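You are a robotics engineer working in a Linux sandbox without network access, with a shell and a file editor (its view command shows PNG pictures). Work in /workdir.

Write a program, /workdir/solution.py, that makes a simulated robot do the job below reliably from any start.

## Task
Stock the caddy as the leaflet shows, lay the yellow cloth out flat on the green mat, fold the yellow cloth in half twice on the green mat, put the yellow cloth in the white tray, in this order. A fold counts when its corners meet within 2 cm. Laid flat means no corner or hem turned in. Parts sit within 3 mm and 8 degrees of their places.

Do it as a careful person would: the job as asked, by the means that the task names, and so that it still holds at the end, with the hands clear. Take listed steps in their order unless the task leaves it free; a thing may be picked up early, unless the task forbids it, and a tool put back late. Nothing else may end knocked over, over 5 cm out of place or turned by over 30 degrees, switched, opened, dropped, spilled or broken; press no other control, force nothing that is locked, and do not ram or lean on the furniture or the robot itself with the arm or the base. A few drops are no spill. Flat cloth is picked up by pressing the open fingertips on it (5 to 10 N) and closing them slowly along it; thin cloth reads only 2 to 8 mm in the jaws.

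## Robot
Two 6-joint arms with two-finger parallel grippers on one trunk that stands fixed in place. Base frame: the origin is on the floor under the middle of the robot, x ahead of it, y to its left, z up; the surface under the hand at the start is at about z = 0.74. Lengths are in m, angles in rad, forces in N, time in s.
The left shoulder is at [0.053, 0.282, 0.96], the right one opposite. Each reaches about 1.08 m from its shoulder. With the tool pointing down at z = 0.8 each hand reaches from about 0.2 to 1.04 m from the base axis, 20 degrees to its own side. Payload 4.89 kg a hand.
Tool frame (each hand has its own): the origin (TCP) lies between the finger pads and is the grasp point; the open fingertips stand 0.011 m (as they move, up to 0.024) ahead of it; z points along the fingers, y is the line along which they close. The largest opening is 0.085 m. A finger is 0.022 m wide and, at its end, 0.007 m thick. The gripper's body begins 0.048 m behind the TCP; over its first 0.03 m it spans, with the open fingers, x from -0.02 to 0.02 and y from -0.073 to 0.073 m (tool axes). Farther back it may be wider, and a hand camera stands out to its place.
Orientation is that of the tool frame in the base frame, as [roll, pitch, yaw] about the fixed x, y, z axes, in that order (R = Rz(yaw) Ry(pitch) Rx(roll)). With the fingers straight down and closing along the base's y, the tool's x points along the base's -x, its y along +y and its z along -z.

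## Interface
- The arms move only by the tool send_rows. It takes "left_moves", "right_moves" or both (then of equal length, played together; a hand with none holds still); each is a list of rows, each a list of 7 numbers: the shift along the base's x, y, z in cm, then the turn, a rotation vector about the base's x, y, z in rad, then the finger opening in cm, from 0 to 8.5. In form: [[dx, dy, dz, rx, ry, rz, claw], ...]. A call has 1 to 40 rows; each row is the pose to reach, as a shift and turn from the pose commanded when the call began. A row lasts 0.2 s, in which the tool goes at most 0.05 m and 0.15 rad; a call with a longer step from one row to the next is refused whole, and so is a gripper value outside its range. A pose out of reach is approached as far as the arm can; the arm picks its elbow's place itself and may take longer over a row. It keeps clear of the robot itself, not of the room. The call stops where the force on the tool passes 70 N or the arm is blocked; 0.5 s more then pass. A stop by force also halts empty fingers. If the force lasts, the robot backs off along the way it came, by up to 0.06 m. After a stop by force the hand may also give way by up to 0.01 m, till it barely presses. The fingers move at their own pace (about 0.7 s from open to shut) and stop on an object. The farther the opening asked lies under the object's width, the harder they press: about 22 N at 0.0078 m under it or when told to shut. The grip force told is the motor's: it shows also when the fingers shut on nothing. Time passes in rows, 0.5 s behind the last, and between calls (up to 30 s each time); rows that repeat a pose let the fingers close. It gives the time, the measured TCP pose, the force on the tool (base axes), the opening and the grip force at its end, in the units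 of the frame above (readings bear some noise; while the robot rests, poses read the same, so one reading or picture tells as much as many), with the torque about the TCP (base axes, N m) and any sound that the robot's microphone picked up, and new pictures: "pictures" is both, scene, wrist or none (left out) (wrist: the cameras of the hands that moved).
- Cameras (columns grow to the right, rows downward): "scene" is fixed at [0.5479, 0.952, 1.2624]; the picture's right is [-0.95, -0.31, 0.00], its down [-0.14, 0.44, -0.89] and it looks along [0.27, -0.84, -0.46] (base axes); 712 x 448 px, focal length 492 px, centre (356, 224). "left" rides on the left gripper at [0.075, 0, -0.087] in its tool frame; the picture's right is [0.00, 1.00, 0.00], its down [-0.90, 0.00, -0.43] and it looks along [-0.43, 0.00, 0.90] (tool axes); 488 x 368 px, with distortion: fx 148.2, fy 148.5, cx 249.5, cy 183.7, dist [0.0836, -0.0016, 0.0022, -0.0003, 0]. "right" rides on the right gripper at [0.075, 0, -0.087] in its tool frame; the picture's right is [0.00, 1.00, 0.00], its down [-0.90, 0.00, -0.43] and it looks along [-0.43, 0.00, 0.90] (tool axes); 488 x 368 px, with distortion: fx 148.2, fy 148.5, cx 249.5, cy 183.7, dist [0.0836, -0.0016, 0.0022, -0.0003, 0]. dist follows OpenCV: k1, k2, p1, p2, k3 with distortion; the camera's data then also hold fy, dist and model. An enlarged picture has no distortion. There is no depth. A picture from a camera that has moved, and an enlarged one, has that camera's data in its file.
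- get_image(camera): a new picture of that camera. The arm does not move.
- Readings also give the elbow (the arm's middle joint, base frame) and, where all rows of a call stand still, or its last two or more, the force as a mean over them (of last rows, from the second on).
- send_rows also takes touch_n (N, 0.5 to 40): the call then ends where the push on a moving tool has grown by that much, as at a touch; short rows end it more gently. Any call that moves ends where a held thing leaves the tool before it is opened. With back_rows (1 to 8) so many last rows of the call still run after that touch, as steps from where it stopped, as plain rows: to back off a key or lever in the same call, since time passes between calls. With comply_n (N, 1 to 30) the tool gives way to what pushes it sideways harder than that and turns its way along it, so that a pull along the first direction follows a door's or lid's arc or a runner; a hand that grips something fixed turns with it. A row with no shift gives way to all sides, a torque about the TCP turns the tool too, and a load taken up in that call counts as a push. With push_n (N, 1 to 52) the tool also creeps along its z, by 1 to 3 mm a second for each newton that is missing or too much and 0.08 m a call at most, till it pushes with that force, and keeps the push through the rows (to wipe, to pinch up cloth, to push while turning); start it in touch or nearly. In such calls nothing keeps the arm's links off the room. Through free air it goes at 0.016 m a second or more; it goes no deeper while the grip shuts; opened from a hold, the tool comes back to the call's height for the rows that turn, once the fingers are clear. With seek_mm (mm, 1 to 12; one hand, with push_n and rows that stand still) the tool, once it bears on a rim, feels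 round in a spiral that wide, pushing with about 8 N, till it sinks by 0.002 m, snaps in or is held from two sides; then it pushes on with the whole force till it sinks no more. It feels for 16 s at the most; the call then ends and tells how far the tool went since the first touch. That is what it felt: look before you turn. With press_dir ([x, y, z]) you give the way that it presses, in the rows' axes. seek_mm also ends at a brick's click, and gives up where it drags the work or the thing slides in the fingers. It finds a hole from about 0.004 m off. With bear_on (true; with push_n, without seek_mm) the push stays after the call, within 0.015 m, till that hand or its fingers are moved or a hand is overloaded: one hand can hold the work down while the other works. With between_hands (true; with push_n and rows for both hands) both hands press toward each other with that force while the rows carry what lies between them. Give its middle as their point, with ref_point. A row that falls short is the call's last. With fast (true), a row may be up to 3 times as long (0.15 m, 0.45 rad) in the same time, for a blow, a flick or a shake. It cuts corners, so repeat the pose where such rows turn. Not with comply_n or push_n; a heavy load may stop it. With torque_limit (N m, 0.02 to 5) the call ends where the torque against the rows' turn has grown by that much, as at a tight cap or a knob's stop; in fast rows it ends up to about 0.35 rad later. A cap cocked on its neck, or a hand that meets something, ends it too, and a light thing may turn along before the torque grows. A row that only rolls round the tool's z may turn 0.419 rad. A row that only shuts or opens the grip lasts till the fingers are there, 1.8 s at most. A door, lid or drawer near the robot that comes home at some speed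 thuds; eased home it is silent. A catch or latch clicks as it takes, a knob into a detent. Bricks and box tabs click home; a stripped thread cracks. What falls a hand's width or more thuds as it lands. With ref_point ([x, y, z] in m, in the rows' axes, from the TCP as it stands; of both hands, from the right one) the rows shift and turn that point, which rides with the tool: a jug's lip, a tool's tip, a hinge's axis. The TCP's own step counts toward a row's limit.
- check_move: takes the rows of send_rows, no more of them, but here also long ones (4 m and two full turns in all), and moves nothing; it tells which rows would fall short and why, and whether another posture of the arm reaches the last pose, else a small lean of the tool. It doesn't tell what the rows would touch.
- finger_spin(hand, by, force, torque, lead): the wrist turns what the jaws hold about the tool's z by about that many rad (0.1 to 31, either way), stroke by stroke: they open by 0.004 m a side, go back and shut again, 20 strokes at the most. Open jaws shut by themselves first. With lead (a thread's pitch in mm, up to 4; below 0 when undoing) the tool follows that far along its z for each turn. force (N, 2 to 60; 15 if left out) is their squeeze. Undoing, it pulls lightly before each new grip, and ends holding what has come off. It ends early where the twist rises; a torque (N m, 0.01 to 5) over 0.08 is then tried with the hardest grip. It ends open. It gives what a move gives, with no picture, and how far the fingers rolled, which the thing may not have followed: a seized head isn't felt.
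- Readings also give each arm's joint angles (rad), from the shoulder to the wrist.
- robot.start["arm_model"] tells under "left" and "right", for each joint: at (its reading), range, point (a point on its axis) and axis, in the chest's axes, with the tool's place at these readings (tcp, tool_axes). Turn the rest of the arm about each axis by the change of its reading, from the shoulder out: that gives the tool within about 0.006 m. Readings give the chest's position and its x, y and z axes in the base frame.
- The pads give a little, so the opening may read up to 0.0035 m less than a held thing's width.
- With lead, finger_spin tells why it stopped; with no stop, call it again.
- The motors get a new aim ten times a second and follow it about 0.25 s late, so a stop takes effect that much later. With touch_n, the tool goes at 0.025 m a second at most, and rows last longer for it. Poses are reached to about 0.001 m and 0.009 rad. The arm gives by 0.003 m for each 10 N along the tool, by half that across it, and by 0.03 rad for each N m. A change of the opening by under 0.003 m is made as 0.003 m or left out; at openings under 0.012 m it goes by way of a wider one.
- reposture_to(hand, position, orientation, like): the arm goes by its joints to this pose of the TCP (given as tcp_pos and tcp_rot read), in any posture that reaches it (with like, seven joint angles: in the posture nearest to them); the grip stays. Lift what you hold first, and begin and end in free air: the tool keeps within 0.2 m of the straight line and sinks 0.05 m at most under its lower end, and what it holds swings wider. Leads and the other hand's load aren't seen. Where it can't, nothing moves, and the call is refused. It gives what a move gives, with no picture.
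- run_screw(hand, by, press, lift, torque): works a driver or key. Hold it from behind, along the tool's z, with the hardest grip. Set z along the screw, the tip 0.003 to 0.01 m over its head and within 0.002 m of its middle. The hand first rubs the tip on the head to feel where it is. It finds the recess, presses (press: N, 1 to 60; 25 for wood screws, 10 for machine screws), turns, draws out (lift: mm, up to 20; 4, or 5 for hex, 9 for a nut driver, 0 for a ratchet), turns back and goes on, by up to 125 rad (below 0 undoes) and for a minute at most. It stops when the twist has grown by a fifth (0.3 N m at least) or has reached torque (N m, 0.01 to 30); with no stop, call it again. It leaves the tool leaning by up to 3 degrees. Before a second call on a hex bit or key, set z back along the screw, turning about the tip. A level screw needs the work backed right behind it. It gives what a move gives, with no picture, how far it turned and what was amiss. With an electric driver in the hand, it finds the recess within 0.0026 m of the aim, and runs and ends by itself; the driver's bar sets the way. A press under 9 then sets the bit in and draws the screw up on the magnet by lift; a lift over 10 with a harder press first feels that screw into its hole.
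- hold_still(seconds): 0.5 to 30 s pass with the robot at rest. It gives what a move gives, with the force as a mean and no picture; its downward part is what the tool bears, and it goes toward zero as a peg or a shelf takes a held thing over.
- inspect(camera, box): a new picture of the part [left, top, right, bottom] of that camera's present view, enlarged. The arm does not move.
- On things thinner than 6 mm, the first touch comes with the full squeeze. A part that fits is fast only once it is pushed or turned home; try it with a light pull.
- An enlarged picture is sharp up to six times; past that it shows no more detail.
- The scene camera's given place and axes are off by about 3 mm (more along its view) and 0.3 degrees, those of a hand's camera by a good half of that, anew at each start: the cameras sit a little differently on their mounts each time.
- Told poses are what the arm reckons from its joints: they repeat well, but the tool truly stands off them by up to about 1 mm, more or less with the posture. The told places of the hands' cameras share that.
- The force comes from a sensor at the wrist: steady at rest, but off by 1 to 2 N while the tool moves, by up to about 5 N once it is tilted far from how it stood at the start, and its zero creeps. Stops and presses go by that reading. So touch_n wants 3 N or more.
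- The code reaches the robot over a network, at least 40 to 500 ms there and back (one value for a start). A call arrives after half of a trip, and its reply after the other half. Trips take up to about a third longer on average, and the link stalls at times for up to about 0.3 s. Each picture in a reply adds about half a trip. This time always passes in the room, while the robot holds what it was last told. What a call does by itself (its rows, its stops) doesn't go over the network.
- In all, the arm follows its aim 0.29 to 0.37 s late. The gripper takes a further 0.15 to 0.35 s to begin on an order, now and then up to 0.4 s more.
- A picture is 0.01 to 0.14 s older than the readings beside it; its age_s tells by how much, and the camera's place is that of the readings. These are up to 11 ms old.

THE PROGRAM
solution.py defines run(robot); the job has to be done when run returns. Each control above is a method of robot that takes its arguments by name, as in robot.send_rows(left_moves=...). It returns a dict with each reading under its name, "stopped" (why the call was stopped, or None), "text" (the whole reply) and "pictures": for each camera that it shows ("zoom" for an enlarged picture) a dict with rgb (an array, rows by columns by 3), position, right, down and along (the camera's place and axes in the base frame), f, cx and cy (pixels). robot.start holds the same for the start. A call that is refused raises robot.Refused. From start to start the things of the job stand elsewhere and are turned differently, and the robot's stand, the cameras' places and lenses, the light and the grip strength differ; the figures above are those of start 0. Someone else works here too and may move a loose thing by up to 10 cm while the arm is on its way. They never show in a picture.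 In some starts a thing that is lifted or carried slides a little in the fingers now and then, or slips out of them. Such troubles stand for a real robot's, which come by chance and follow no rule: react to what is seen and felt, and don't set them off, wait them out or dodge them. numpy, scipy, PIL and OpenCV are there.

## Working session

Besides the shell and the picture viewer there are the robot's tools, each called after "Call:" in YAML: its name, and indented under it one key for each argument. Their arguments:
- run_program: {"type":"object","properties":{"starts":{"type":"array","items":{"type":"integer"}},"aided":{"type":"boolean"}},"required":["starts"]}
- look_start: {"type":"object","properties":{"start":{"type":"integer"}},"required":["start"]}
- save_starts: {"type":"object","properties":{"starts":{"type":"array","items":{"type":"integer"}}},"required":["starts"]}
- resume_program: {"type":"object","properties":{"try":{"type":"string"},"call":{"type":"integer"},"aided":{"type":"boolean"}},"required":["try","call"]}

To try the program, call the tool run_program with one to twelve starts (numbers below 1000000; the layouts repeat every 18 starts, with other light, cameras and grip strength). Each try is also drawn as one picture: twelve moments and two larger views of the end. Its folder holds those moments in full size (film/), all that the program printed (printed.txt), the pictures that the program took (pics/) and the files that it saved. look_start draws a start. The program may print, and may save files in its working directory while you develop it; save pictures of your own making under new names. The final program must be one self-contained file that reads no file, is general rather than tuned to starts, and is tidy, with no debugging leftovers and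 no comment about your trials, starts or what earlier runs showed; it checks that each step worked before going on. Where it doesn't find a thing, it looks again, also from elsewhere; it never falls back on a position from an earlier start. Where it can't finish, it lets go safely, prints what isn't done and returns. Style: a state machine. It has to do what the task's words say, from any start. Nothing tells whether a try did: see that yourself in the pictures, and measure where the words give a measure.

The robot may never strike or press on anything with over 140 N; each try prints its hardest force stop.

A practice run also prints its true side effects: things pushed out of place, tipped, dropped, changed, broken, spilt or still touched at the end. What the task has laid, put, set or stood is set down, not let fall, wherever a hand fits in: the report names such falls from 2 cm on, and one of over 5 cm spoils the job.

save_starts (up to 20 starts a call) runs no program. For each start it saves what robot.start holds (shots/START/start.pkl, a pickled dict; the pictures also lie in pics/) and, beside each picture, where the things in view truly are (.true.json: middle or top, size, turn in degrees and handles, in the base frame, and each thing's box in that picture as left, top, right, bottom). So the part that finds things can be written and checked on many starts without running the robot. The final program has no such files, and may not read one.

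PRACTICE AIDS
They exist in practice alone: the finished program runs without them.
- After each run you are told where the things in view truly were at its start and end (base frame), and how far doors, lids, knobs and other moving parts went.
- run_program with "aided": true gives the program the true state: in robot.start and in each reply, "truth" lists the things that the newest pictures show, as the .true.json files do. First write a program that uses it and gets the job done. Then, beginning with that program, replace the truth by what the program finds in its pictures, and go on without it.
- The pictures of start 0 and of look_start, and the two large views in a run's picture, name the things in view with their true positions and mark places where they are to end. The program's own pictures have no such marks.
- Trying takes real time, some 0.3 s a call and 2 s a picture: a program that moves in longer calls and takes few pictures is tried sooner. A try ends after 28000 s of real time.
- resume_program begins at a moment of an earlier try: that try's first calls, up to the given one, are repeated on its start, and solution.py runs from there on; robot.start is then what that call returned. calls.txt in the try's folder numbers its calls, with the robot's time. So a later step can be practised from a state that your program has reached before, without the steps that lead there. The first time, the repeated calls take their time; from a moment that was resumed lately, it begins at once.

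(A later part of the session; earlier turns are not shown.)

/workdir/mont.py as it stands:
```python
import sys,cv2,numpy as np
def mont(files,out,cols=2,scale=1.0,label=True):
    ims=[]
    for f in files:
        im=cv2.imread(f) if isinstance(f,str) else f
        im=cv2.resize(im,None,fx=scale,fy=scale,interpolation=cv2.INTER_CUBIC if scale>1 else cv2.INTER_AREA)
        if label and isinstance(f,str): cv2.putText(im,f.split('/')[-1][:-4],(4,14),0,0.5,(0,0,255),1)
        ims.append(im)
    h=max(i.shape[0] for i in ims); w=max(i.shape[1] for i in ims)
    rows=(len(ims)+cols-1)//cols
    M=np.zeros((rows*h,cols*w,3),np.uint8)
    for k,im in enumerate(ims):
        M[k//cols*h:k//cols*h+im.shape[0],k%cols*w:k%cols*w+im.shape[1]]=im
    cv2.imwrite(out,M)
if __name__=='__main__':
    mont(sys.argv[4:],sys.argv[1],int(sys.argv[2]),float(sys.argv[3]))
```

```bash
cd /workdir && cat src/base.py src/colour.py src/exp24.py src/clear.py src/res.py build.py
```

```text
import copy
import itertools
import math
import pickle, time  #dbg

import cv2
import numpy as np
from scipy import ndimage, optimize
from scipy.spatial.transform import Rotation

HANDS = ("left", "right")
SIDES = {"left": 1, "right": -1}
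TABLE_Z = 0.74
OPEN = 0.085
TIP = 0.0235            # the fingertips stand this far ahead of the TCP when nearly shut
CAMERA_IN_TOOL = np.array([0.075, 0.0, -0.087])
UP = np.array([0.0, 0.0, 1.0])
DOWN = [0, 0, -1]
QUARTER = math.pi / 2


_log = open("log.txt", "w")  #dbg
def log(*a):  #dbg
    with np.printoptions(precision=4, suppress=True, linewidth=200):  #dbg
        print(*[round(float(x), 4) if isinstance(x, (float, np.floating)) else x for x in a], file=_log, flush=True)  #dbg
class Failure(Exception):
    """A step could not be done."""


# ---------------------------------------------------------------- geometry

def vec(*values):
    return np.array(values, float)


def at(xy, z):
    return vec(xy[0], xy[1], z)


def length(v):
    return float(np.linalg.norm(v))


def unit(v):
    return np.asarray(v, float) / max(length(v), 1e-9)


def heading(angle):
    return vec(math.cos(angle), math.sin(angle))


def bearing(v):
    return math.atan2(v[1], v[0])


def across(v):
    return vec(-v[1], v[0])


def wrap(angle, period=2 * math.pi):
    return (angle + period / 2) % period - period / 2


def turn(rotvec):
    return Rotation.from_rotvec(np.asarray(rotvec, float)).as_matrix()


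def turn_between(a, b):
    return Rotation.from_matrix(b @ a.T).as_rotvec()


def box_points(low, high, *levels):
    return np.array([(x, y, z) for x in (low[0], high[0]) for y in (low[1], high[1]) for z in levels])


def plan_grid(low, high, z, cell):
    xs, ys = (np.arange(a, b, cell) for a, b in zip(low, high))
    return np.stack([*np.meshgrid(xs, ys, indexing="ij"), np.full((len(xs), len(ys)), z)], -1)


def tool(yaw=0.0, pitch=0.0):
    """Fingers down, closing across the heading `yaw` and leaning toward it by `pitch`."""
    return turn([0, 0, yaw]) @ turn([0, -pitch, 0]) @ np.diag([-1.0, 1.0, -1.0])


def leaned(rot, toward, angle):
    """The orientation `rot` with its fingers swung toward a level direction."""
    return turn(angle * unit(vec(toward[1], -toward[0], 0))) @ rot


def resting_place(hand):
    return vec(0.55, SIDES[hand] * 0.4, 1.0)


def fingertip(opening):
    """How far the fingertips stand ahead of the TCP at an opening."""
    return 0.024 - 0.057 + math.sqrt(0.057 ** 2 - (opening / 2 - 0.007) ** 2)


def finger_hull(opening):
    """Points on one finger and its links, in the tool frame."""
    half, tip = opening / 2, fingertip(opening)
    side = [(half, tip, 0.011), (half + 0.007, tip, 0.011), (half + 0.013, tip - 0.008, 0.011),
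            (half + 0.014, tip - 0.02, 0.011), (half + 0.016, tip - 0.036, 0.014), (half + 0.03, tip - 0.044, 0.012),
            (half + 0.031, tip - 0.054, 0.012), (0.067, -0.068, 0.012), (half + 0.004, tip - 0.042, 0.02)]
    return np.array([(s * x, y, z) for y, z, x in side for s in (-1, 0, 1)])


def hand_hull(opening):
    """Points on the fingers, the palm, the box beside it and the camera, in the tool frame."""
    finger = finger_hull(opening)
    finger = np.vstack([finger, (finger[3:-3] + finger[6:]) / 2])
    faces = (((-0.02, -0.035), (0.02, 0.035), -0.048), ((-0.035, -0.015), (0.035, 0.015), -0.062),
             ((-0.014, -0.069), (0.014, 0.069), -0.066), ((-0.058, -0.017), (-0.04, 0.017), -0.078),
             ((0.062, -0.014), (0.09, 0.014), -0.078), ((0.08, -0.014), (0.099, 0.014), -0.1))
    body = [(x, y, z) for low, high, z in faces
            for x, y in itertools.product(*(np.linspace(a, b, 2 + int((b - a) / 0.016)) for a, b in zip(low, high)))]
    return np.vstack([finger, finger * (1, -1, 1), body])


# ---------------------------------------------------------------- pictures

class View:
    """A picture with its camera's geometry."""

    def __init__(self, picture):
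        self.rgb = picture.get("rgb")
        self.position = vec(*picture["position"])
        self.axes = np.array([picture["right"], picture["down"], picture["along"]], float)
        self.focal = vec(picture["f"], picture.get("fy", picture["f"]))
        self.centre = vec(picture["cx"], picture["cy"])
        self.dist = picture.get("dist")

    def pixels(self, points):
        local = (np.asarray(points, float) - self.position) @ self.axes.T
        xy = local[..., :2] / np.maximum(local[..., 2:], 1e-3)
        if self.dist is not None:
            k1, k2, p1, p2 = self.dist[:4]
            xy = np.clip(xy, -3, 3)
            x, y = xy[..., 0], xy[..., 1]
            r2 = x * x + y * y
            gain = 1 + k1 * r2 + k2 * r2 * r2
            xy = np.stack([x * gain + 2 * p1 * x * y + p2 * (r2 + 2 * x * x),
                           y * gain + p1 * (r2 + 2 * y * y) + 2 * p2 * x * y], -1)
        return xy * self.focal + self.centre - 0.5

    def rays(self, pixels):
        xy = (np.asarray(pixels, float) + 0.5 - self.centre) / self.focal
        if self.dist is not None:
            xy = cv2.undistortPoints(xy.reshape(-1, 1, 2), np.eye(3), vec(*self.dist)).reshape(xy.shape)
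        return np.concatenate([xy, np.ones_like(xy[..., :1])], -1) @ self.axes

    def on_level(self, pixels, z):
        rays = self.rays(pixels)
        return self.position + rays * ((z - self.position[2]) / np.minimum(rays[..., 2:], -1e-3))

    def sample(self, points, layer=None):
        """The picture, or a layer drawn from it, at a grid of points; zero where they lie outside it."""
        uv = self.pixels(points).astype(np.float32)
        return cv2.remap(self.rgb if layer is None else layer, uv[..., 0], uv[..., 1], cv2.INTER_LINEAR)

    def shifted(self, error):
        """This view from a camera that is off by a shift and a turn, both in its own axes."""
        view = copy.copy(self)
        view.position, view.axes = self.position + error[:3] @ self.axes, turn(error[3:]).T @ self.axes
        return view


class Chart:
    """A picture redrawn as a plan of one level: rows run along x, columns along y."""

    def __init__(self, view, low, high, z, cell=0.001):
        self.low, self.cell = vec(*low), cell
        self.points = plan_grid(low, high, z, cell)
        self.rgb = view.sample(self.points)

    def outline(self, mask):
        """The outer edge of the largest patch of `mask`, as points of the base frame."""
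        contours, _ = cv2.findContours(mask.astype(np.uint8), cv2.RETR_EXTERNAL, cv2.CHAIN_APPROX_NONE)
        if not contours:
            return None
        return self.low + max(contours, key=cv2.contourArea)[:, 0, ::-1] * self.cell


# ---------------------------------------------------------------- the robot

class Rig:
    """The robot, moved by absolute poses."""

    UPPER_ARM, FOREARM, WRIST_SIDE, WRIST_LINK, WRIST_TO_TCP = 0.425, 0.392, 0.134, 0.1, 0.242

    def __init__(self, robot):
        self.robot = robot
        self.last = robot.start
        self.grip = {h: min(OPEN, self.width(h)) for h in HANDS}
        chest = vec(*robot.start["chest position"])
        self.shoulder = {h: chest + robot.start["arm_model"][h]["point"][0] for h in HANDS}
        self.ranges = {h: np.delete(robot.start["arm_model"][h]["range"], 2, 0) for h in HANDS}
        self.lens = {h: View(robot.start["pictures"][h]) for h in HANDS}
        self.mount = {h: self.lens[h].axes @ self.rot(h) for h in HANDS}
        self.error = {h: np.zeros(6) for h in HANDS}
        self.palette = {h: Palette(self.lens[h], SIDES[h]) for h in HANDS}
        self.scene = View(robot.start["pictures"]["scene"])  #dbg
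        self.calls, self.truth = 0, robot.start.get("truth")  #dbg

    def pos(self, hand):
        return vec(*self.last[hand + "_tcp_pos"])

    def rot(self, hand):
        return Rotation.from_euler("xyz", self.last[hand + "_tcp_rot"]).as_matrix()

    def width(self, hand):
        return self.last[hand + "_grip_width"]

    def force(self, hand):
        return vec(*self.last[hand + "_contact_force"])

    def wrist(self, hand, pos, rot):
        """For a pose: the forearm's end as seen from the shoulder, the arm's swing and the link that follows."""
        side = -SIDES[hand]
        centre = pos - self.WRIST_TO_TCP * rot[:, 2] - self.shoulder[hand]
        swing = bearing(centre) - math.asin(side * self.WRIST_SIDE / max(length(centre[:2]), 0.15))
        normal = at(across(heading(swing)), 0)
        link = unit(np.cross(rot[:, 2], normal))
        return centre - self.WRIST_LINK * link - side * self.WRIST_SIDE * normal, swing, link

    def joints(self, hand, pos, rot):
        """The six joint angles for a pose, in the posture that the arm starts in; None out of reach."""
        wrist, swing, link = self.wrist(hand, pos, rot)
        side, ahead, normal = -SIDES[hand], at(heading(swing), 0), at(across(heading(swing)), 0)
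        a, b, span = self.UPPER_ARM, self.FOREARM, length(wrist)
        if not 0.1 < span < a + b - 0.008:
            return None
        elbow = math.acos((span ** 2 - a * a - b * b) / (2 * a * b))
        lift = math.atan2(wrist @ ahead, wrist[2]) - math.atan2(b * math.sin(elbow), a + b * math.cos(elbow))
        return vec(swing, lift, elbow, lift + elbow + math.atan2(link[2], link @ ahead),
                   math.acos(side * rot[:, 2] @ normal), math.atan2(rot[:, 1] @ link, -rot[:, 0] @ link))

    def reaches(self, hand, pos, rot):
        angles = self.joints(hand, pos, rot)
        low, high = self.ranges[hand].T
        return angles is not None and bool(np.all((angles > low + 0.05) & (angles < high - 0.05)))

    def within_reach(self, hand, pos, rot):
        """The orientation nearest to `rot`, leaning outward, in which the hand reaches `pos`."""
        outward = (pos - self.shoulder[hand])[:2]
        for angle in np.arange(0, 1.0, 0.02):
            if self.reaches(hand, pos, leaned(rot, outward, angle)):
                return leaned(rot, outward, angle)
        return rot

    def move(self, step=0.045, swing=0.13, grip_step=1.0, hold=0, **options):
        """Takes left= and right= lists of (position, orientation, opening); None keeps a value."""
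        ways = {h: options.pop(h) for h in HANDS if h in options}
        now = {h: (self.pos(h), self.rot(h), self.grip[h]) for h in ways}
        base = dict(now)
        path = {h: [] for h in ways}
        for goals in zip(*ways.values()):
            goal = {h: tuple(a if b is None else b for a, b in zip(now[h], g)) for h, g in zip(ways, goals)}
            spin = {h: turn_between(now[h][1], goal[h][1]) for h in ways}
            count = max(1, *(math.ceil(max(length(goal[h][0] - now[h][0]) / step, length(spin[h]) / swing,
                                           abs(goal[h][2] - now[h][2]) / grip_step) - 1e-6) for h in ways))
            for h in ways:
                (p, r, g), (p1, _, g1) = now[h], goal[h]
                path[h] += [(p + t * (p1 - p), turn(t * spin[h]) @ r, g + t * (g1 - g))
                            for t in np.arange(1, count + 1) / count]
            now = goal
        for h in ways:
            path[h] += path[h][-1:] * hold
        for first in range(0, len(path[next(iter(ways))]), 40):
            rows = {}
            for h in ways:
                part = path[h][first:first + 40]
                rows[h + "_moves"] = [[*map(float, 100 * (p - base[h][0])), *map(float, turn_between(base[h][1], r)),
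                                       float(np.clip(100 * g, 0, 100 * OPEN))] for p, r, g in part]
                base[h], self.grip[h] = part[-1], part[-1][2]
            self.last = self.robot.send_rows(**rows, **options)
            self.note(ways)  #dbg
            if self.last["stopped"]:
                break
        return self.last["stopped"]

    def note(self, hands):  #dbg
        self.calls += 1; L = self.last  #dbg
        extra = [l[:150] for l in L["text"].split("\n") if not l.startswith(("left_", "right_", "chest", "time", "left joints", "right joints"))]  #dbg
        log(f"  #{self.calls} t={L['time']}", *[f"{h[0]}:{L[h+'_tcp_pos']} F{L[h+'_contact_force']} w{L[h+'_grip_width']} g{L[h+'_finger_force']}" for h in hands], *extra)  #dbg
    def camera(self, hand, pos=None, rot=None):
        """The hand's camera, without a picture, at the present or a given pose."""
        pos, rot = (self.pos(hand), self.rot(hand)) if pos is None else (pos, rot)
        lens, axes = self.lens[hand], self.mount[hand] @ rot.T
        return View(dict(position=pos + rot @ CAMERA_IN_TOOL, right=axes[0], down=axes[1], along=axes[2],
                         f=lens.focal[0], fy=lens.focal[1], cx=lens.centre[0], cy=lens.centre[1], dist=lens.dist))

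    def zoom(self, camera, points, tag=""):
        """An enlarged picture that holds the given points, with its pixels sorted by colour."""
        view = self.scene if camera == "scene" else self.camera(camera)
        size = vec(*(self.scene if camera == "scene" else self.lens[camera]).rgb.shape[1::-1])
        uv = np.clip(view.pixels(points).reshape(-1, 2), 0, size)
        middle = (uv.min(0) + uv.max(0)) / 2
        half = size / 2 * np.clip((np.ptp(uv, axis=0) / size).max(), 1 / 6, 1)
        middle = np.clip(middle, half, size - half)
        reply = self.robot.inspect(camera=camera, box=[int(round(v)) for v in (*(middle - half), *(middle + half))])
        self.calls += 1; self.truth = reply.get("truth")  #dbg
        pickle.dump(dict(pic=reply["pictures"]["zoom"], truth=self.truth, camera=camera, error=self.error.get(camera), last={k: v for k, v in self.last.items() if k not in ("pictures", "truth")}), open(f"z{self.calls:03d}_{tag}.pkl", "wb"))  #dbg
        log(f"  #{self.calls} zoom {camera} {tag}")  #dbg
        if camera == "scene": return None  #dbg
        view = View(reply["pictures"]["zoom"]).shifted(self.error[camera])
        view.clear = np.ones(view.rgb.shape[:2], np.float32)
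        for side in (1, -1):
            finger = finger_hull(self.width(camera)) * (1.15, side, 1)
            outline = view.pixels(self.pos(camera) + finger[finger[:, 2] > -0.06] @ self.rot(camera).T)
            cv2.fillConvexPoly(view.clear, cv2.convexHull(np.int32(outline)), 0)
        view.clear = cv2.erode(view.clear, np.ones((7, 7)))
        view.shares = {name: share * view.clear for name, share in self.palette[camera].shares(view.rgb).items()}
        return view
def true_thing(rig, name):  #dbg
    return next((t for t in rig.truth or [] if t["name"] == name), None)  #dbg


# ---------------------------------------------------------------- colours

class Palette:
    """Sorts a camera's pixels by their tint against the bare bench. Gloss may wash a tint out."""

    # log red/green, log blue/green, log brightness; palest part of the tint; spread of the hue, of the brightness
    TINTS = {
        "bench": (0.0, 0.01, -0.2, 1, 0.06, 0.35), "floor": (-0.08, 0.12, -0.7, 0.3, 0.07, 0.3),
        "white": (-0.05, 0.1, 0.27, 0.8, 0.05, 0.1), "black": (-0.01, 0.03, -1.8, 1, 0.13, 0.45),
        "mat": (-0.47, -0.06, -0.45, 0.6, 0.045, 0.35), "green": (-0.62, -0.36, -0.75, 0.38, 0.055, 0.45),
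        "orange": (0.65, -0.6, -0.6, 0.5, 0.09, 0.5), "red": (0.92, -0.05, -0.85, 0.5, 0.07, 0.5),
        "blue": (-0.52, 0.66, -0.75, 0.45, 0.09, 0.5), "yellow": (0.07, -0.82, -0.4, 0.4, 0.07, 0.5),
        "pink": (0.38, 0.18, -0.45, 0.6, 0.06, 0.4), "purple": (0.35, 0.68, -0.8, 0.4, 0.06, 0.45),
    }

    def __init__(self, view, side):
        ys = sorted((0.2 * side, 0.55 * side))
        pixels = Chart(view, (0.66, ys[0]), (1.0, ys[1]), TABLE_Z, 0.003).rgb.reshape(-1, 3)
        self.bench = np.median(pixels[pixels.min(1) > 45], 0).astype(np.float32)

    def tint(self, rgb):
        shade = np.log((rgb.astype(np.float32) + 8) / (self.bench + 8))
        return np.stack([shade[..., 0] - shade[..., 1], shade[..., 2] - shade[..., 1], shade.mean(-1)], -1)

    def shares(self, rgb):
        """For each colour, how likely each pixel is to be of it."""
        red, blue, light = cv2.split(self.tint(rgb))
        odds = {}
        for name, (r, b, level, palest, hue_spread, spread) in self.TINTS.items():
            part = np.clip((red * r + blue * b) / (r * r + b * b), palest, 1.1)
            miss = ((red - part * r) ** 2 + (blue - part * b) ** 2) / hue_spread ** 2 + ((light - level) / spread) ** 2
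            odds[name] = np.exp(-0.5 * miss)
        total = sum(odds.values()) + 1e-6
        return {name: value / total for name, value in odds.items()}


def run(robot):
    rig = Rig(robot)
    job = ClothWork(rig)
    rig.move(left=[(vec(0.7, 0.2, 1.05), tool(), OPEN)])
    try:
        print(carry_out(job, robot.Refused))
    except Exception as e:
        import traceback; log(traceback.format_exc()); print(repr(e)[:200])


def clear_items(rig):
    rig.move(left=[(vec(0.7, 0.2, 1.1), tool(), OPEN)])
    rig.zoom('left', box_points((0.5, -0.3), (1.1, 0.7), 0.74))
    T = {t['name']: t for t in rig.robot.start['truth']}; T.update({t['name']: t for t in rig.truth})
    my = T['green mat']['top'][1]; mx = T['green mat']['top'][0]
    things = [t for n, t in T.items() if n.split()[-1] in ('blower', 'dropper', 'tube', 'loupe', 'pack', 'tub', 'brush')]
    P = lambda t: np.array(t.get('middle') or t.get('centre'))
    k = 0
    for t in sorted(things, key=lambda t: -P(t)[2]):
        p = P(t)
        if p[1] > my + 0.31: continue
        others = np.array([P(o)[:2] for o in things if o is not t and not o.get('gone')])
        yaw = max(np.arange(-1.5, 1.6, 0.25), key=lambda y: min(np.linalg.norm(others - (p[:2] + s * d * across(heading(y))), axis=1).min() for s in (1, -1) for d in (0.04, 0.06)))
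        z = max(p[2] + 0.005, 2 * p[2] - 0.74 - 0.04); goal = vec(mx - 0.17 + 0.09 * (k % 3), my + 0.72 + 0.1 * (k // 3)); k += 1; t['gone'] = True
        rig.move(left=[(at(p, 0.95), tool(yaw), 0.075), (at(p, z), None, None), (None, None, 0)], hold=1)
        rig.move(left=[(at(p, z + 0.14), None, None), (at(goal, z + 0.14), tool(), None), (at(goal, z + 0.002), None, None), (None, None, 0.075), (at(goal, 0.95), None, None)])
    rig.move(left=[(vec(0.7, 0.2, 1.05), tool(), OPEN)])
ARM={'left': {'at': [0.29444, 0.16633, 0.0, 1.68686, 1.85371, 1.5708, 0.29426], 'range': [[-2.96706, 2.96706], [-1.65806, 1.95477], [0.0, 0.0], [0.03491, 2.86234], [-1.15192, 4.76475], [-2.96706, 2.96706], [-3.05433, 3.05433]], 'point': [[0.06, 0.42, 0.0], [0.0199, 0.2879, 0.0], [0.0199, 0.2879, 0.0], [0.1253, 0.3929, 0.4191], [0.4856, 0.2836, 0.3099], [0.4487, 0.1621, 0.3099], [0.5444, 0.133, 0.2099]], 'axis': [[0.0, 0.0, -1.0], [0.2903, 0.9569, 0.0], [0.0, 0.0, 0.0], [0.2903, 0.9569, 0.0], [-0.2903, -0.9569, 0.0], [0.9569, -0.2903, 0.0003], [-0.0003, 0.0001, 1.0]], 'slides': [False, False, False, False, False, False, False], 'tcp': [0.5445, 0.133, 0.0678], 'tool_axes': [[-1.0, 0.0002, -0.0003], [0.0002, 1.0, -0.0001], [0.0003, -0.0001, -1.0]]}, 'right': {'at': [-0.02234, 0.09582, 0.0, 1.85075, 1.94622, 1.57115, -0.02321], 'range': [[-2.96706, 2.96706], [-1.65806, 1.95477], [0.0, 0.0], [0.03491, 2.86234], [-1.15192, 4.76475], [-2.96706, 2.96706], [-3.05433, 3.05433]], 'point': [[0.06, -0.42, 0.0], [0.0631, -0.282, 0.0], [0.0631, -0.282, 0.0], [0.1008, -0.4139, 0.4231], [0.4654, -0.4221, 0.2792], [0.4682, -0.2951, 0.2792], [0.5681, -0.2974, 0.1792]], 'axis': [[0.0, 0.0, 1.0], [0.0224, 0.9998, 0.0], [0.0, 0.0, 0.0], [0.0224, 0.9998, 0.0], [-0.0224, -0.9998, 0.0], [-0.9998, 0.0224, 0.0002], [-0.0002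, -0.0003, -1.0]], 'slides': [False, False, False, False, False, False, False], 'tcp': [0.5681, -0.2974, 0.0372], 'tool_axes': [[-1.0, -0.0009, 0.0002], [-0.0009, 1.0, -0.0003], [-0.0002, -0.0003, -1.0]]}}
def resumed(robot):
    if robot.start.get('time')==0: return robot
    w={h:(0 if robot.start[h+'_grip_width']<0.01 else min(8.5,100*robot.start[h+'_grip_width'])) if h+'_grip_width' in robot.start else 8.5 for h in HANDS}
    r=robot.send_rows(left_moves=[[0,0,0,0,0,0,w['left']]],right_moves=[[0,0,0,0,0,0,w['right']]],pictures='both'); r['arm_model']=ARM
    class R:
        def __getattr__(s,k): return getattr(robot,k)
    rb=R(); rb.start=r
    return rb
def gaps(w,tag):
    c=np.array(w.truth['own_corners']); d=sorted(round(1000*length(c[i]-c[j])) for i in range(4) for j in range(i))
    log('RES',tag,d,w.truth['lies_open']); print(tag,d); return d
import sys,re
final='--final' in sys.argv
parts=[a for a in sys.argv[1:] if not a.startswith('--')]
txt='\n\n'.join(open(f'src/{p}.py').read() for p in parts)
if final:
    txt='\n'.join(l for l in txt.split('\n') if not l.rstrip().endswith('#dbg'))
    txt=re.sub(r'\n{4,}','\n\n\n',txt)
open('solution.py','w').write(txt)
compile(txt,'solution.py','exec')
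print('built',len(txt.split('\n')),'lines')
```

```bash
cd /workdir && cat tr.py zl.py tmp/fa.py; python3 tr.py 044 18,19,20,21,22,23,24,25,26,27,28,29 2>&1 | cut -c1-260 | head -150
```

```text
import glob,re,sys
run=sys.argv[1]
for s in sys.argv[2].split(','):
    out=[]; oh=[]
    for l in open(f'runs/{run}_start{s}/log.txt'):
        if l.startswith('overhang'):
            m=re.search(r'a(\d+) b([\d.]+)',l); oh.append(f"{float(l.split()[1])*1000:.0f}"+(f"a{m[1]}" if len(sys.argv)>3 else '')); continue
        if l.startswith('HEM '): out.append('\n     H%.1f'%float(l.split()[1]))
        elif l.startswith('PINCH') and out and 'H' in out[-1]: out.append('w'+re.search(r'0\.\d+',l)[0][3:])
        elif l.startswith('CORNER'): m=re.search(r'(-?[\d.]+) *\] a(\d+) b([\d.]+).*\) ([\d.]+)',l); out.append((f"({','.join(oh)})" if len(sys.argv)>3 else f'({len(oh)}:{oh[-1]})')+f'y{float(m[1])*100:.0f}a{m[2]}b{float(m[3]):.0f}/{float(m[4])*100:.0f}'); oh=[]
        elif l.startswith('EDGE'): out.append('T'+'/'.join(str(round(float(x)*1e4)) for x in re.findall(r"': (0\.\d+)",l)))
        elif l.startswith('FAIL') and out: out.append('F:'+l.split()[1]+':'+l.split()[-1])
        elif l.startswith('RES') and l.split()[1] in ('fold1','fold2','tray'): d=eval(re.search(r'\[[^]]*\]',l)[0]); out.append(f"{l.split()[1]}={d[1] if l.split()[1]=='fold1' else d[5]}")
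        elif l.startswith('STATE fold_once'): out.append('FLAT')
    print(s,' '.join(out))
# zl.py run width cols starts tags : pictures in order; of a run of equal tags only the first and last
import sys,glob,pickle,cv2,numpy as np
from mont import mont
run,W,cols=sys.argv[1],int(sys.argv[2]),int(sys.argv[3]); ims=[]
tags=sys.argv[5].split(',')
for s in sys.argv[4].split(','):
    fs=sorted(glob.glob(f'runs/{run}_start{s}/z*.pkl'),key=lambda f:int(f.split('/')[-1][1:].split('_')[0])); tg=[f.split('/')[-1].split('_',1)[1][:-4] for f in fs]
    for i,(f,t) in enumerate(zip(fs,tg)):
        last=i+1==len(fs) or tg[i+1]!=t; first=i==0 or tg[i-1]!=t
        if not (t in tags or (t+'-' in tags and last) or (t+'+' in tags and (first or last))): continue
        im=pickle.load(open(f,'rb'))['pic']['rgb'][:,:,::-1].copy()
        if im.shape[1]>500: im=im[:,62:650]
        im=cv2.resize(im,(W,int(W*0.762)),interpolation=cv2.INTER_AREA)
        cv2.putText(im,f"{s} {f.split('/')[-1][1:-4]}",(3,14),0,0.45,(0,0,255),1); ims.append(im)
mont(ims,'tmp/m.png',cols,1.0)
import re,sys,numpy as np,ast
np.set_printoptions(precision=0,suppress=True,linewidth=200)
run=sys.argv[1]
for s in sys.argv[2].split(','):
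    L=open(f'runs/{run}_start{s}/log.txt').read().split('\n')
    for i,l in enumerate(L):
        if l.startswith('STATE fold_once'):
            fl=[x for x in L[:i] if x.startswith(('RES flat','RES wiped'))][-1]
            c=np.array(ast.literal_eval(re.search(r'\[\[.*\]\]',fl)[0]))*1000
            j=next(k for k in range(i,len(L)) if L[k].startswith(('PINCH','FAIL')))
            if L[j].startswith('FAIL'): continue
            P=[[np.array(ast.literal_eval(m))*1000 for m in re.findall(r'[lr]:(\[.*?\])',x)] for x in L[i+1:j] if x.startswith('  #')]
            mid=c.mean(0); out=[]
            for h,sd in enumerate((1,-1)):
                cc=sorted([p for p in c if sd*(p[1]-mid[1])>0],key=lambda p:p[0]); near,far=cc
                u=(far-near)[:2]/np.linalg.norm((far-near)[:2]); 
                tcp=P[-2][h]
                out.append(f"len{np.linalg.norm((far-near)[:2]):.0f} tofar{(far-tcp)[:2]@u:.0f} drift{(P[-2][h]-P[1][h])[0]:.1f}")
            f1=next((x for x in L[j:] if x.startswith('RES fold1')),None)
            if not f1: continue
            d=np.array(ast.literal_eval(re.search(r'\[\[.*\]\]',f1)[0]))*1000
            isfar=c[:,0]>mid[0]; left=c[:,1]>mid[1]
            dl=d[isfar&left][0]-d[~isfar&left][0]; dr=d[isfar&~left][0]-d[~isfar&~left][0]
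            print(s,*out,'| top-bottom near',dl,'far',dr,re.findall(r'0\.\d+',L[j]),[x for x in L[j:j+25] if x.startswith('SPAN F')][0])
18 
19 
     H1.5 w023 (4:42)y13a90b0/33 T20 (9:42)y2a80b2/29 T16 (8:45)y-11a79b4/28 T20 FLAT fold1=9 F:fold_twice:should 
     H-0.8 w104 (9:8)y-4a78b0/33 (8:21)y-7a39b2/35 (7:19)y-3a56b6/32 (6:40)y10a68b5/34 T29 (5:38)y-0a80b4/32 T20 (6:43)y-1a84b2/24 T16 (6:44)y-14a80b3/28 T16 FLAT fold1=36 F:fold_twice:should 
     H-0.0 w02 (3:42)y2a82b2/25 (1:31)y9a80b2/24 (3:45)y2a80b3/27 (1:39)y9a70b4/25 (3:45)y5a80b3/26 F:first_corner:open 
     H-0.3 w023 (7:46)y-4a101b3/33 F:first_corner:short 
     H-0.7 w029 (9:40)y-2a78b3/35 T16 (5:46)y-9a76b4/28 T20 (6:44)y-8a75b4/28 T16 F:check_flat:should
20 
     H1.0 w044 (5:45)y4a94b2/33 T24 (1:-45)y-23a128b0/30 F:second_corner:open 
     H-0.4 w095 (7:15)y-8a42b0/32 (7:21)y-6a83b2/32 (7:19)y5a62b6/31 (7:14)y-1a63b6/32 (7:17)y7a55b8/31 F:first_corner:open 
     H1.4 F:pick_up:one 
     H1.0 w027 (4:43)y-5a91b3/30 (6:14)y-6a97b2/27 (5:43)y-1a87b2/29 (4:20)y-3a104b2/24 (4:46)y3a91b3/28 F:first_corner:open 
     H0.2 w02 (5:19)y10a28b24/28 (5:17)y7a17b0/27 (6:16)y7a58b6/29 (6:16)y-2a61b4/27 (4:19)y12a68b3/27 F:first_corner:open
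21 
     H0.6 w028 (7:15)y-4a50b8/31 (6:43)y-4a74b3/33 F:first_corner:short 
     H-0.4 w024 (6:18)y-1a61b0/30 (5:43)y-4a85b1/32 F:first_corner:short 
     H1.0 w032 (2:43)y8a75b2/26 (4:19)y-4a67b4/25 (3:36)y6a69b5/26 (1:15)y4a76b2/21 F:first_corner:bunched 
     H-0.5 w024 (8:46)y-2a74b2/36 T15 (8:42)y-4a90b4/26 T15 (6:45)y-19a83b3/28 T15 F:check_flat:should 
     H-0.8 w024 (7:28)y12a92b5/34 T88 (7:40)y8a95b5/33 T20 (9:44)y2a84b3/29 T20 (6:42)y-17a93b5/28 T15 FLAT fold1=19 F:fold_twice:should
22 
     H0.7 w104 (3:42)y15a81b2/33 T16 (9:45)y0a80b2/29 T16 (8:44)y-17a94b1/28 T20 FLAT fold1=6 F:fold_twice:should 
     H-0.2 w024 (5:44)y13a86b2/35 T16 (9:46)y2a86b2/30 T20 (9:44)y-19a82b3/28 T16 FLAT fold1=10 F:fold_twice:should 
     H0.1 w02 (9:16)y-6a52b8/36 (9:14)y-4a35b11/35 (7:15)y9a55b4/34 (9:19)y-3a34b10/36 (7:16)y9a55b2/35 F:first_corner:open 
     H1.0 w024 (7:41)y4a75b3/36 T16 (11:42)y0a85b2/30 T20 (8:44)y-19a96b4/28 T20 FLAT fold1=36 F:fold_twice:should 
     H0.2 w024 (6:45)y10a91b3/36 T20 (11:45)y-3a83b2/29 T20 (7:42)y-19a89b3/27 T20 FLAT fold1=35 F:fold_twice:should
23 
     H1.0 w024 (8:41)y9a85b1/35 T16 (9:45)y-3a77b2/28 T19 (9:38)y-19a97b2/28 T19 FLAT fold1=44 F:fold_twice:should 
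     H0.3 w019 (9:19)y4a106b4/35 (8:34)y-2a95b5/36 T19 (11:46)y2a90b2/29 T16 (6:42)y-16a88b6/28 T16 F:check_flat:should 
     H-0.2 w024 (7:41)y7a77b2/36 T16 (10:43)y2a93b3/29 T19 (7:42)y-19a83b3/28 T16 FLAT fold1=15 F:fold_twice:should 
     H-0.1 w024 (7:40)y11a79b2/37 T19 (16:31)y2a95b4/29 T19 (7:45)y-19a92b5/27 T19 F:check_flat:should 
     H1.4 w024 (6:39)y-6a70b6/34 (6:40)y-6a74b5/34 (6:43)y8a78b2/34 T16 (11:43)y-3a93b1/29 T16 (6:46)y-19a95b2/28 T16 F:check_flat:in
24 
     H-0.3 w023 (6:43)y4a79b3/34 T20 (8:45)y1a78b3/28 T20 (10:26)y-14a85b4/28 T16 FLAT fold1=5 F:fold_twice:should 
     H0.5 w02 (3:42)y4a82b3/26 (3:40)y4a83b3/26 (1:42)y7a88b2/25 (1:40)y1a86b1/23 F:first_corner:bunched 
     H0.3 w016 F:pick_up:ridge 
     H-1.1 w023 (7:43)y8a79b3/36 T20 (9:46)y1a89b4/29 T20 (6:44)y-15a90b2/28 T23 FLAT fold1=19 F:fold_twice:should 
     H1.9 w023 (6:18)y-7a74b2/32 (7:37)y-7a72b5/36 (8:44)y1a78b3/34 T20 (9:43)y2a83b3/26 T20 (1:39)y-4a75b3/25 T16 FLAT fold1=10 F:fold_twice:should
25 
     H1.0 w024 (6:45)y2a80b2/35 T15 (8:43)y-0a77b3/28 T20 (7:41)y-10a95b4/28 T20 F:check_flat:in 
     H-15.0 w024 (7:27)y-7a74b3/34 (6:45)y-8a84b3/35 (7:42)y-5a82b2/34 (5:42)y13a93b2/34 T15 (11:44)y3a83b2/29 T15 (9:45)y-14a78b3/28 T15 FLAT fold1=38 F:fold_twice:should 
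     H-0.2 w02 (8:41)y1a75b4/35 T15 (7:41)y2a83b2/24 T20 (10:22)y-14a96b5/28 T15 FLAT fold1=9 F:fold_twice:should 
     H1.1 w079 F:first_corner:one 
     H-0.2 w02 (1:44)y9a93b3/25 (2:43)y7a88b3/25 (1:44)y5a87b3/24 (1:46)y10a90b2/26 (3:31)y5a79b3/25 F:first_corner:open
26 
     H-0.2 w024 (7:40)y7a84b1/34 T18 (8:45)y-4a72b3/28 T18 (9:45)y-18a90b3/28 T18 FLAT fold1=4 F:fold_twice:should 
     H-0.7 w095 (7:22)y-4a54b5/34 (8:16)y-5a38b5/34 (6:21)y-1a63b8/31 (7:40)y8a69b5/34 T21 (1:-53)y-16a126b0/18 F:second_corner:open 
     H0.4 w024 (7:22)y-1a59b7/33 (8:14)y-3a60b6/32 (8:18)y-1a68b3/33 (7:21)y-6a64b5/31 (5:45)y4a69b4/33 T18 (11:46)y-2a90b2/29 T21 (7:45)y-19a95b2/29 T21 FLAT fold1=29 F:fold_twice:should 
     H0.9 w021 (2:44)y4a89b0/25 (1:43)y8a87b1/25 (4:41)y2a82b1/26 (1:35)y3a78b4/23 F:first_corner:bunched 
     H0.6 w028 (5:32)y7a87b3/30 T38 (5:36)y8a89b2/30 T35 (6:13)y8a119b2/27 (5:28)y-4a86b5/29 (4:22)y8a165b0/26 F:first_corner:open
27 
     H1.0 w032 (7:44)y2a81b2/36 T16 (10:42)y4a77b3/28 T20 (7:46)y-5a94b5/28 T20 F:check_flat:should 
     H-0.3 w024 (8:19)y-8a33b11/34 (6:37)y-8a87b3/35 (6:44)y-5a80b3/34 (6:44)y1a89b1/35 T20 (2:29)y-10a101b4/28 T24 (6:44)y-4a94b4/28 T20 FLAT fold1=10 F:fold_twice:should 
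     H-0.7 w028 (7:16)y-6a40b11/32 (7:36)y-1a101b4/35 T20 (2:46)y-0a89b2/21 T20 (1:31)y2a101b5/24 T20 FLAT fold1=19 F:fold_twice:should 
     H1.0 w02 (4:44)y6a83b5/27 (4:40)y4a82b4/27 (3:40)y7a85b4/26 (2:32)y7a81b2/24 (2:44)y5a85b4/25 F:first_corner:open 
     H1.0 w024 (4:43)y9a95b4/31 T16 (6:45)y-0a85b2/26 T20 (6:46)y-6a86b3/28 T20 F:check_flat:should
28 
     H2.4 w032 (1:-16)y-0a63b3/18 F:first_corner:bunched 
     H4.0 w028 (7:40)y1a68b5/33 T24 (1:28)y-20a74b2/26 T16 (1:8)y-3a88b0/26 F:third_corner:open 
     H-1.5 w024 (8:42)y3a75b4/36 T20 (1:37)y-18a74b3/26 T16 (7:46)y-14a79b3/28 T16 FLAT fold1=12 F:fold_twice:should 
     H-0.7 w024 (7:13)y-7a50b8/32 (7:29)y-7a71b4/34 (6:36)y2a83b4/32 T16 (5:45)y-8a78b3/25 T20 (5:45)y-11a94b5/28 T16 FLAT fold1=14 F:fold_twice:should 
     H-0.0 w02 (1:43)y5a76b2/24 (1:43)y-2a85b2/24 (3:43)y1a77b4/26 (3:39)y6a71b5/27 (4:17)y-3a47b12/25 F:first_corner:open
29 
     H1.2 w024 (4:45)y13a95b0/34 T20 (10:42)y6a78b3/30 T20 (9:34)y-12a102b3/28 T20 FLAT fold1=24 F:fold_twice:should 
     H-0.6 w024 (4:45)y13a94b2/34 T20 (10:45)y6a82b3/29 T20 (7:46)y-10a97b2/28 T20 F:check_flat:mat 
     H-0.8 w024 (8:10)y11a51b3/35 (5:40)y6a89b2/34 T20 (13:19)y5a123b1/28 F:second_corner:open 
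     H-0.5 w016 F:pick_up:ridge 
     H-0.3 w032 (8:45)y4a82b1/34 T16 (8:46)y2a79b3/29 T20 (9:11)y-19a69b1/27 F:third_corner:open
```

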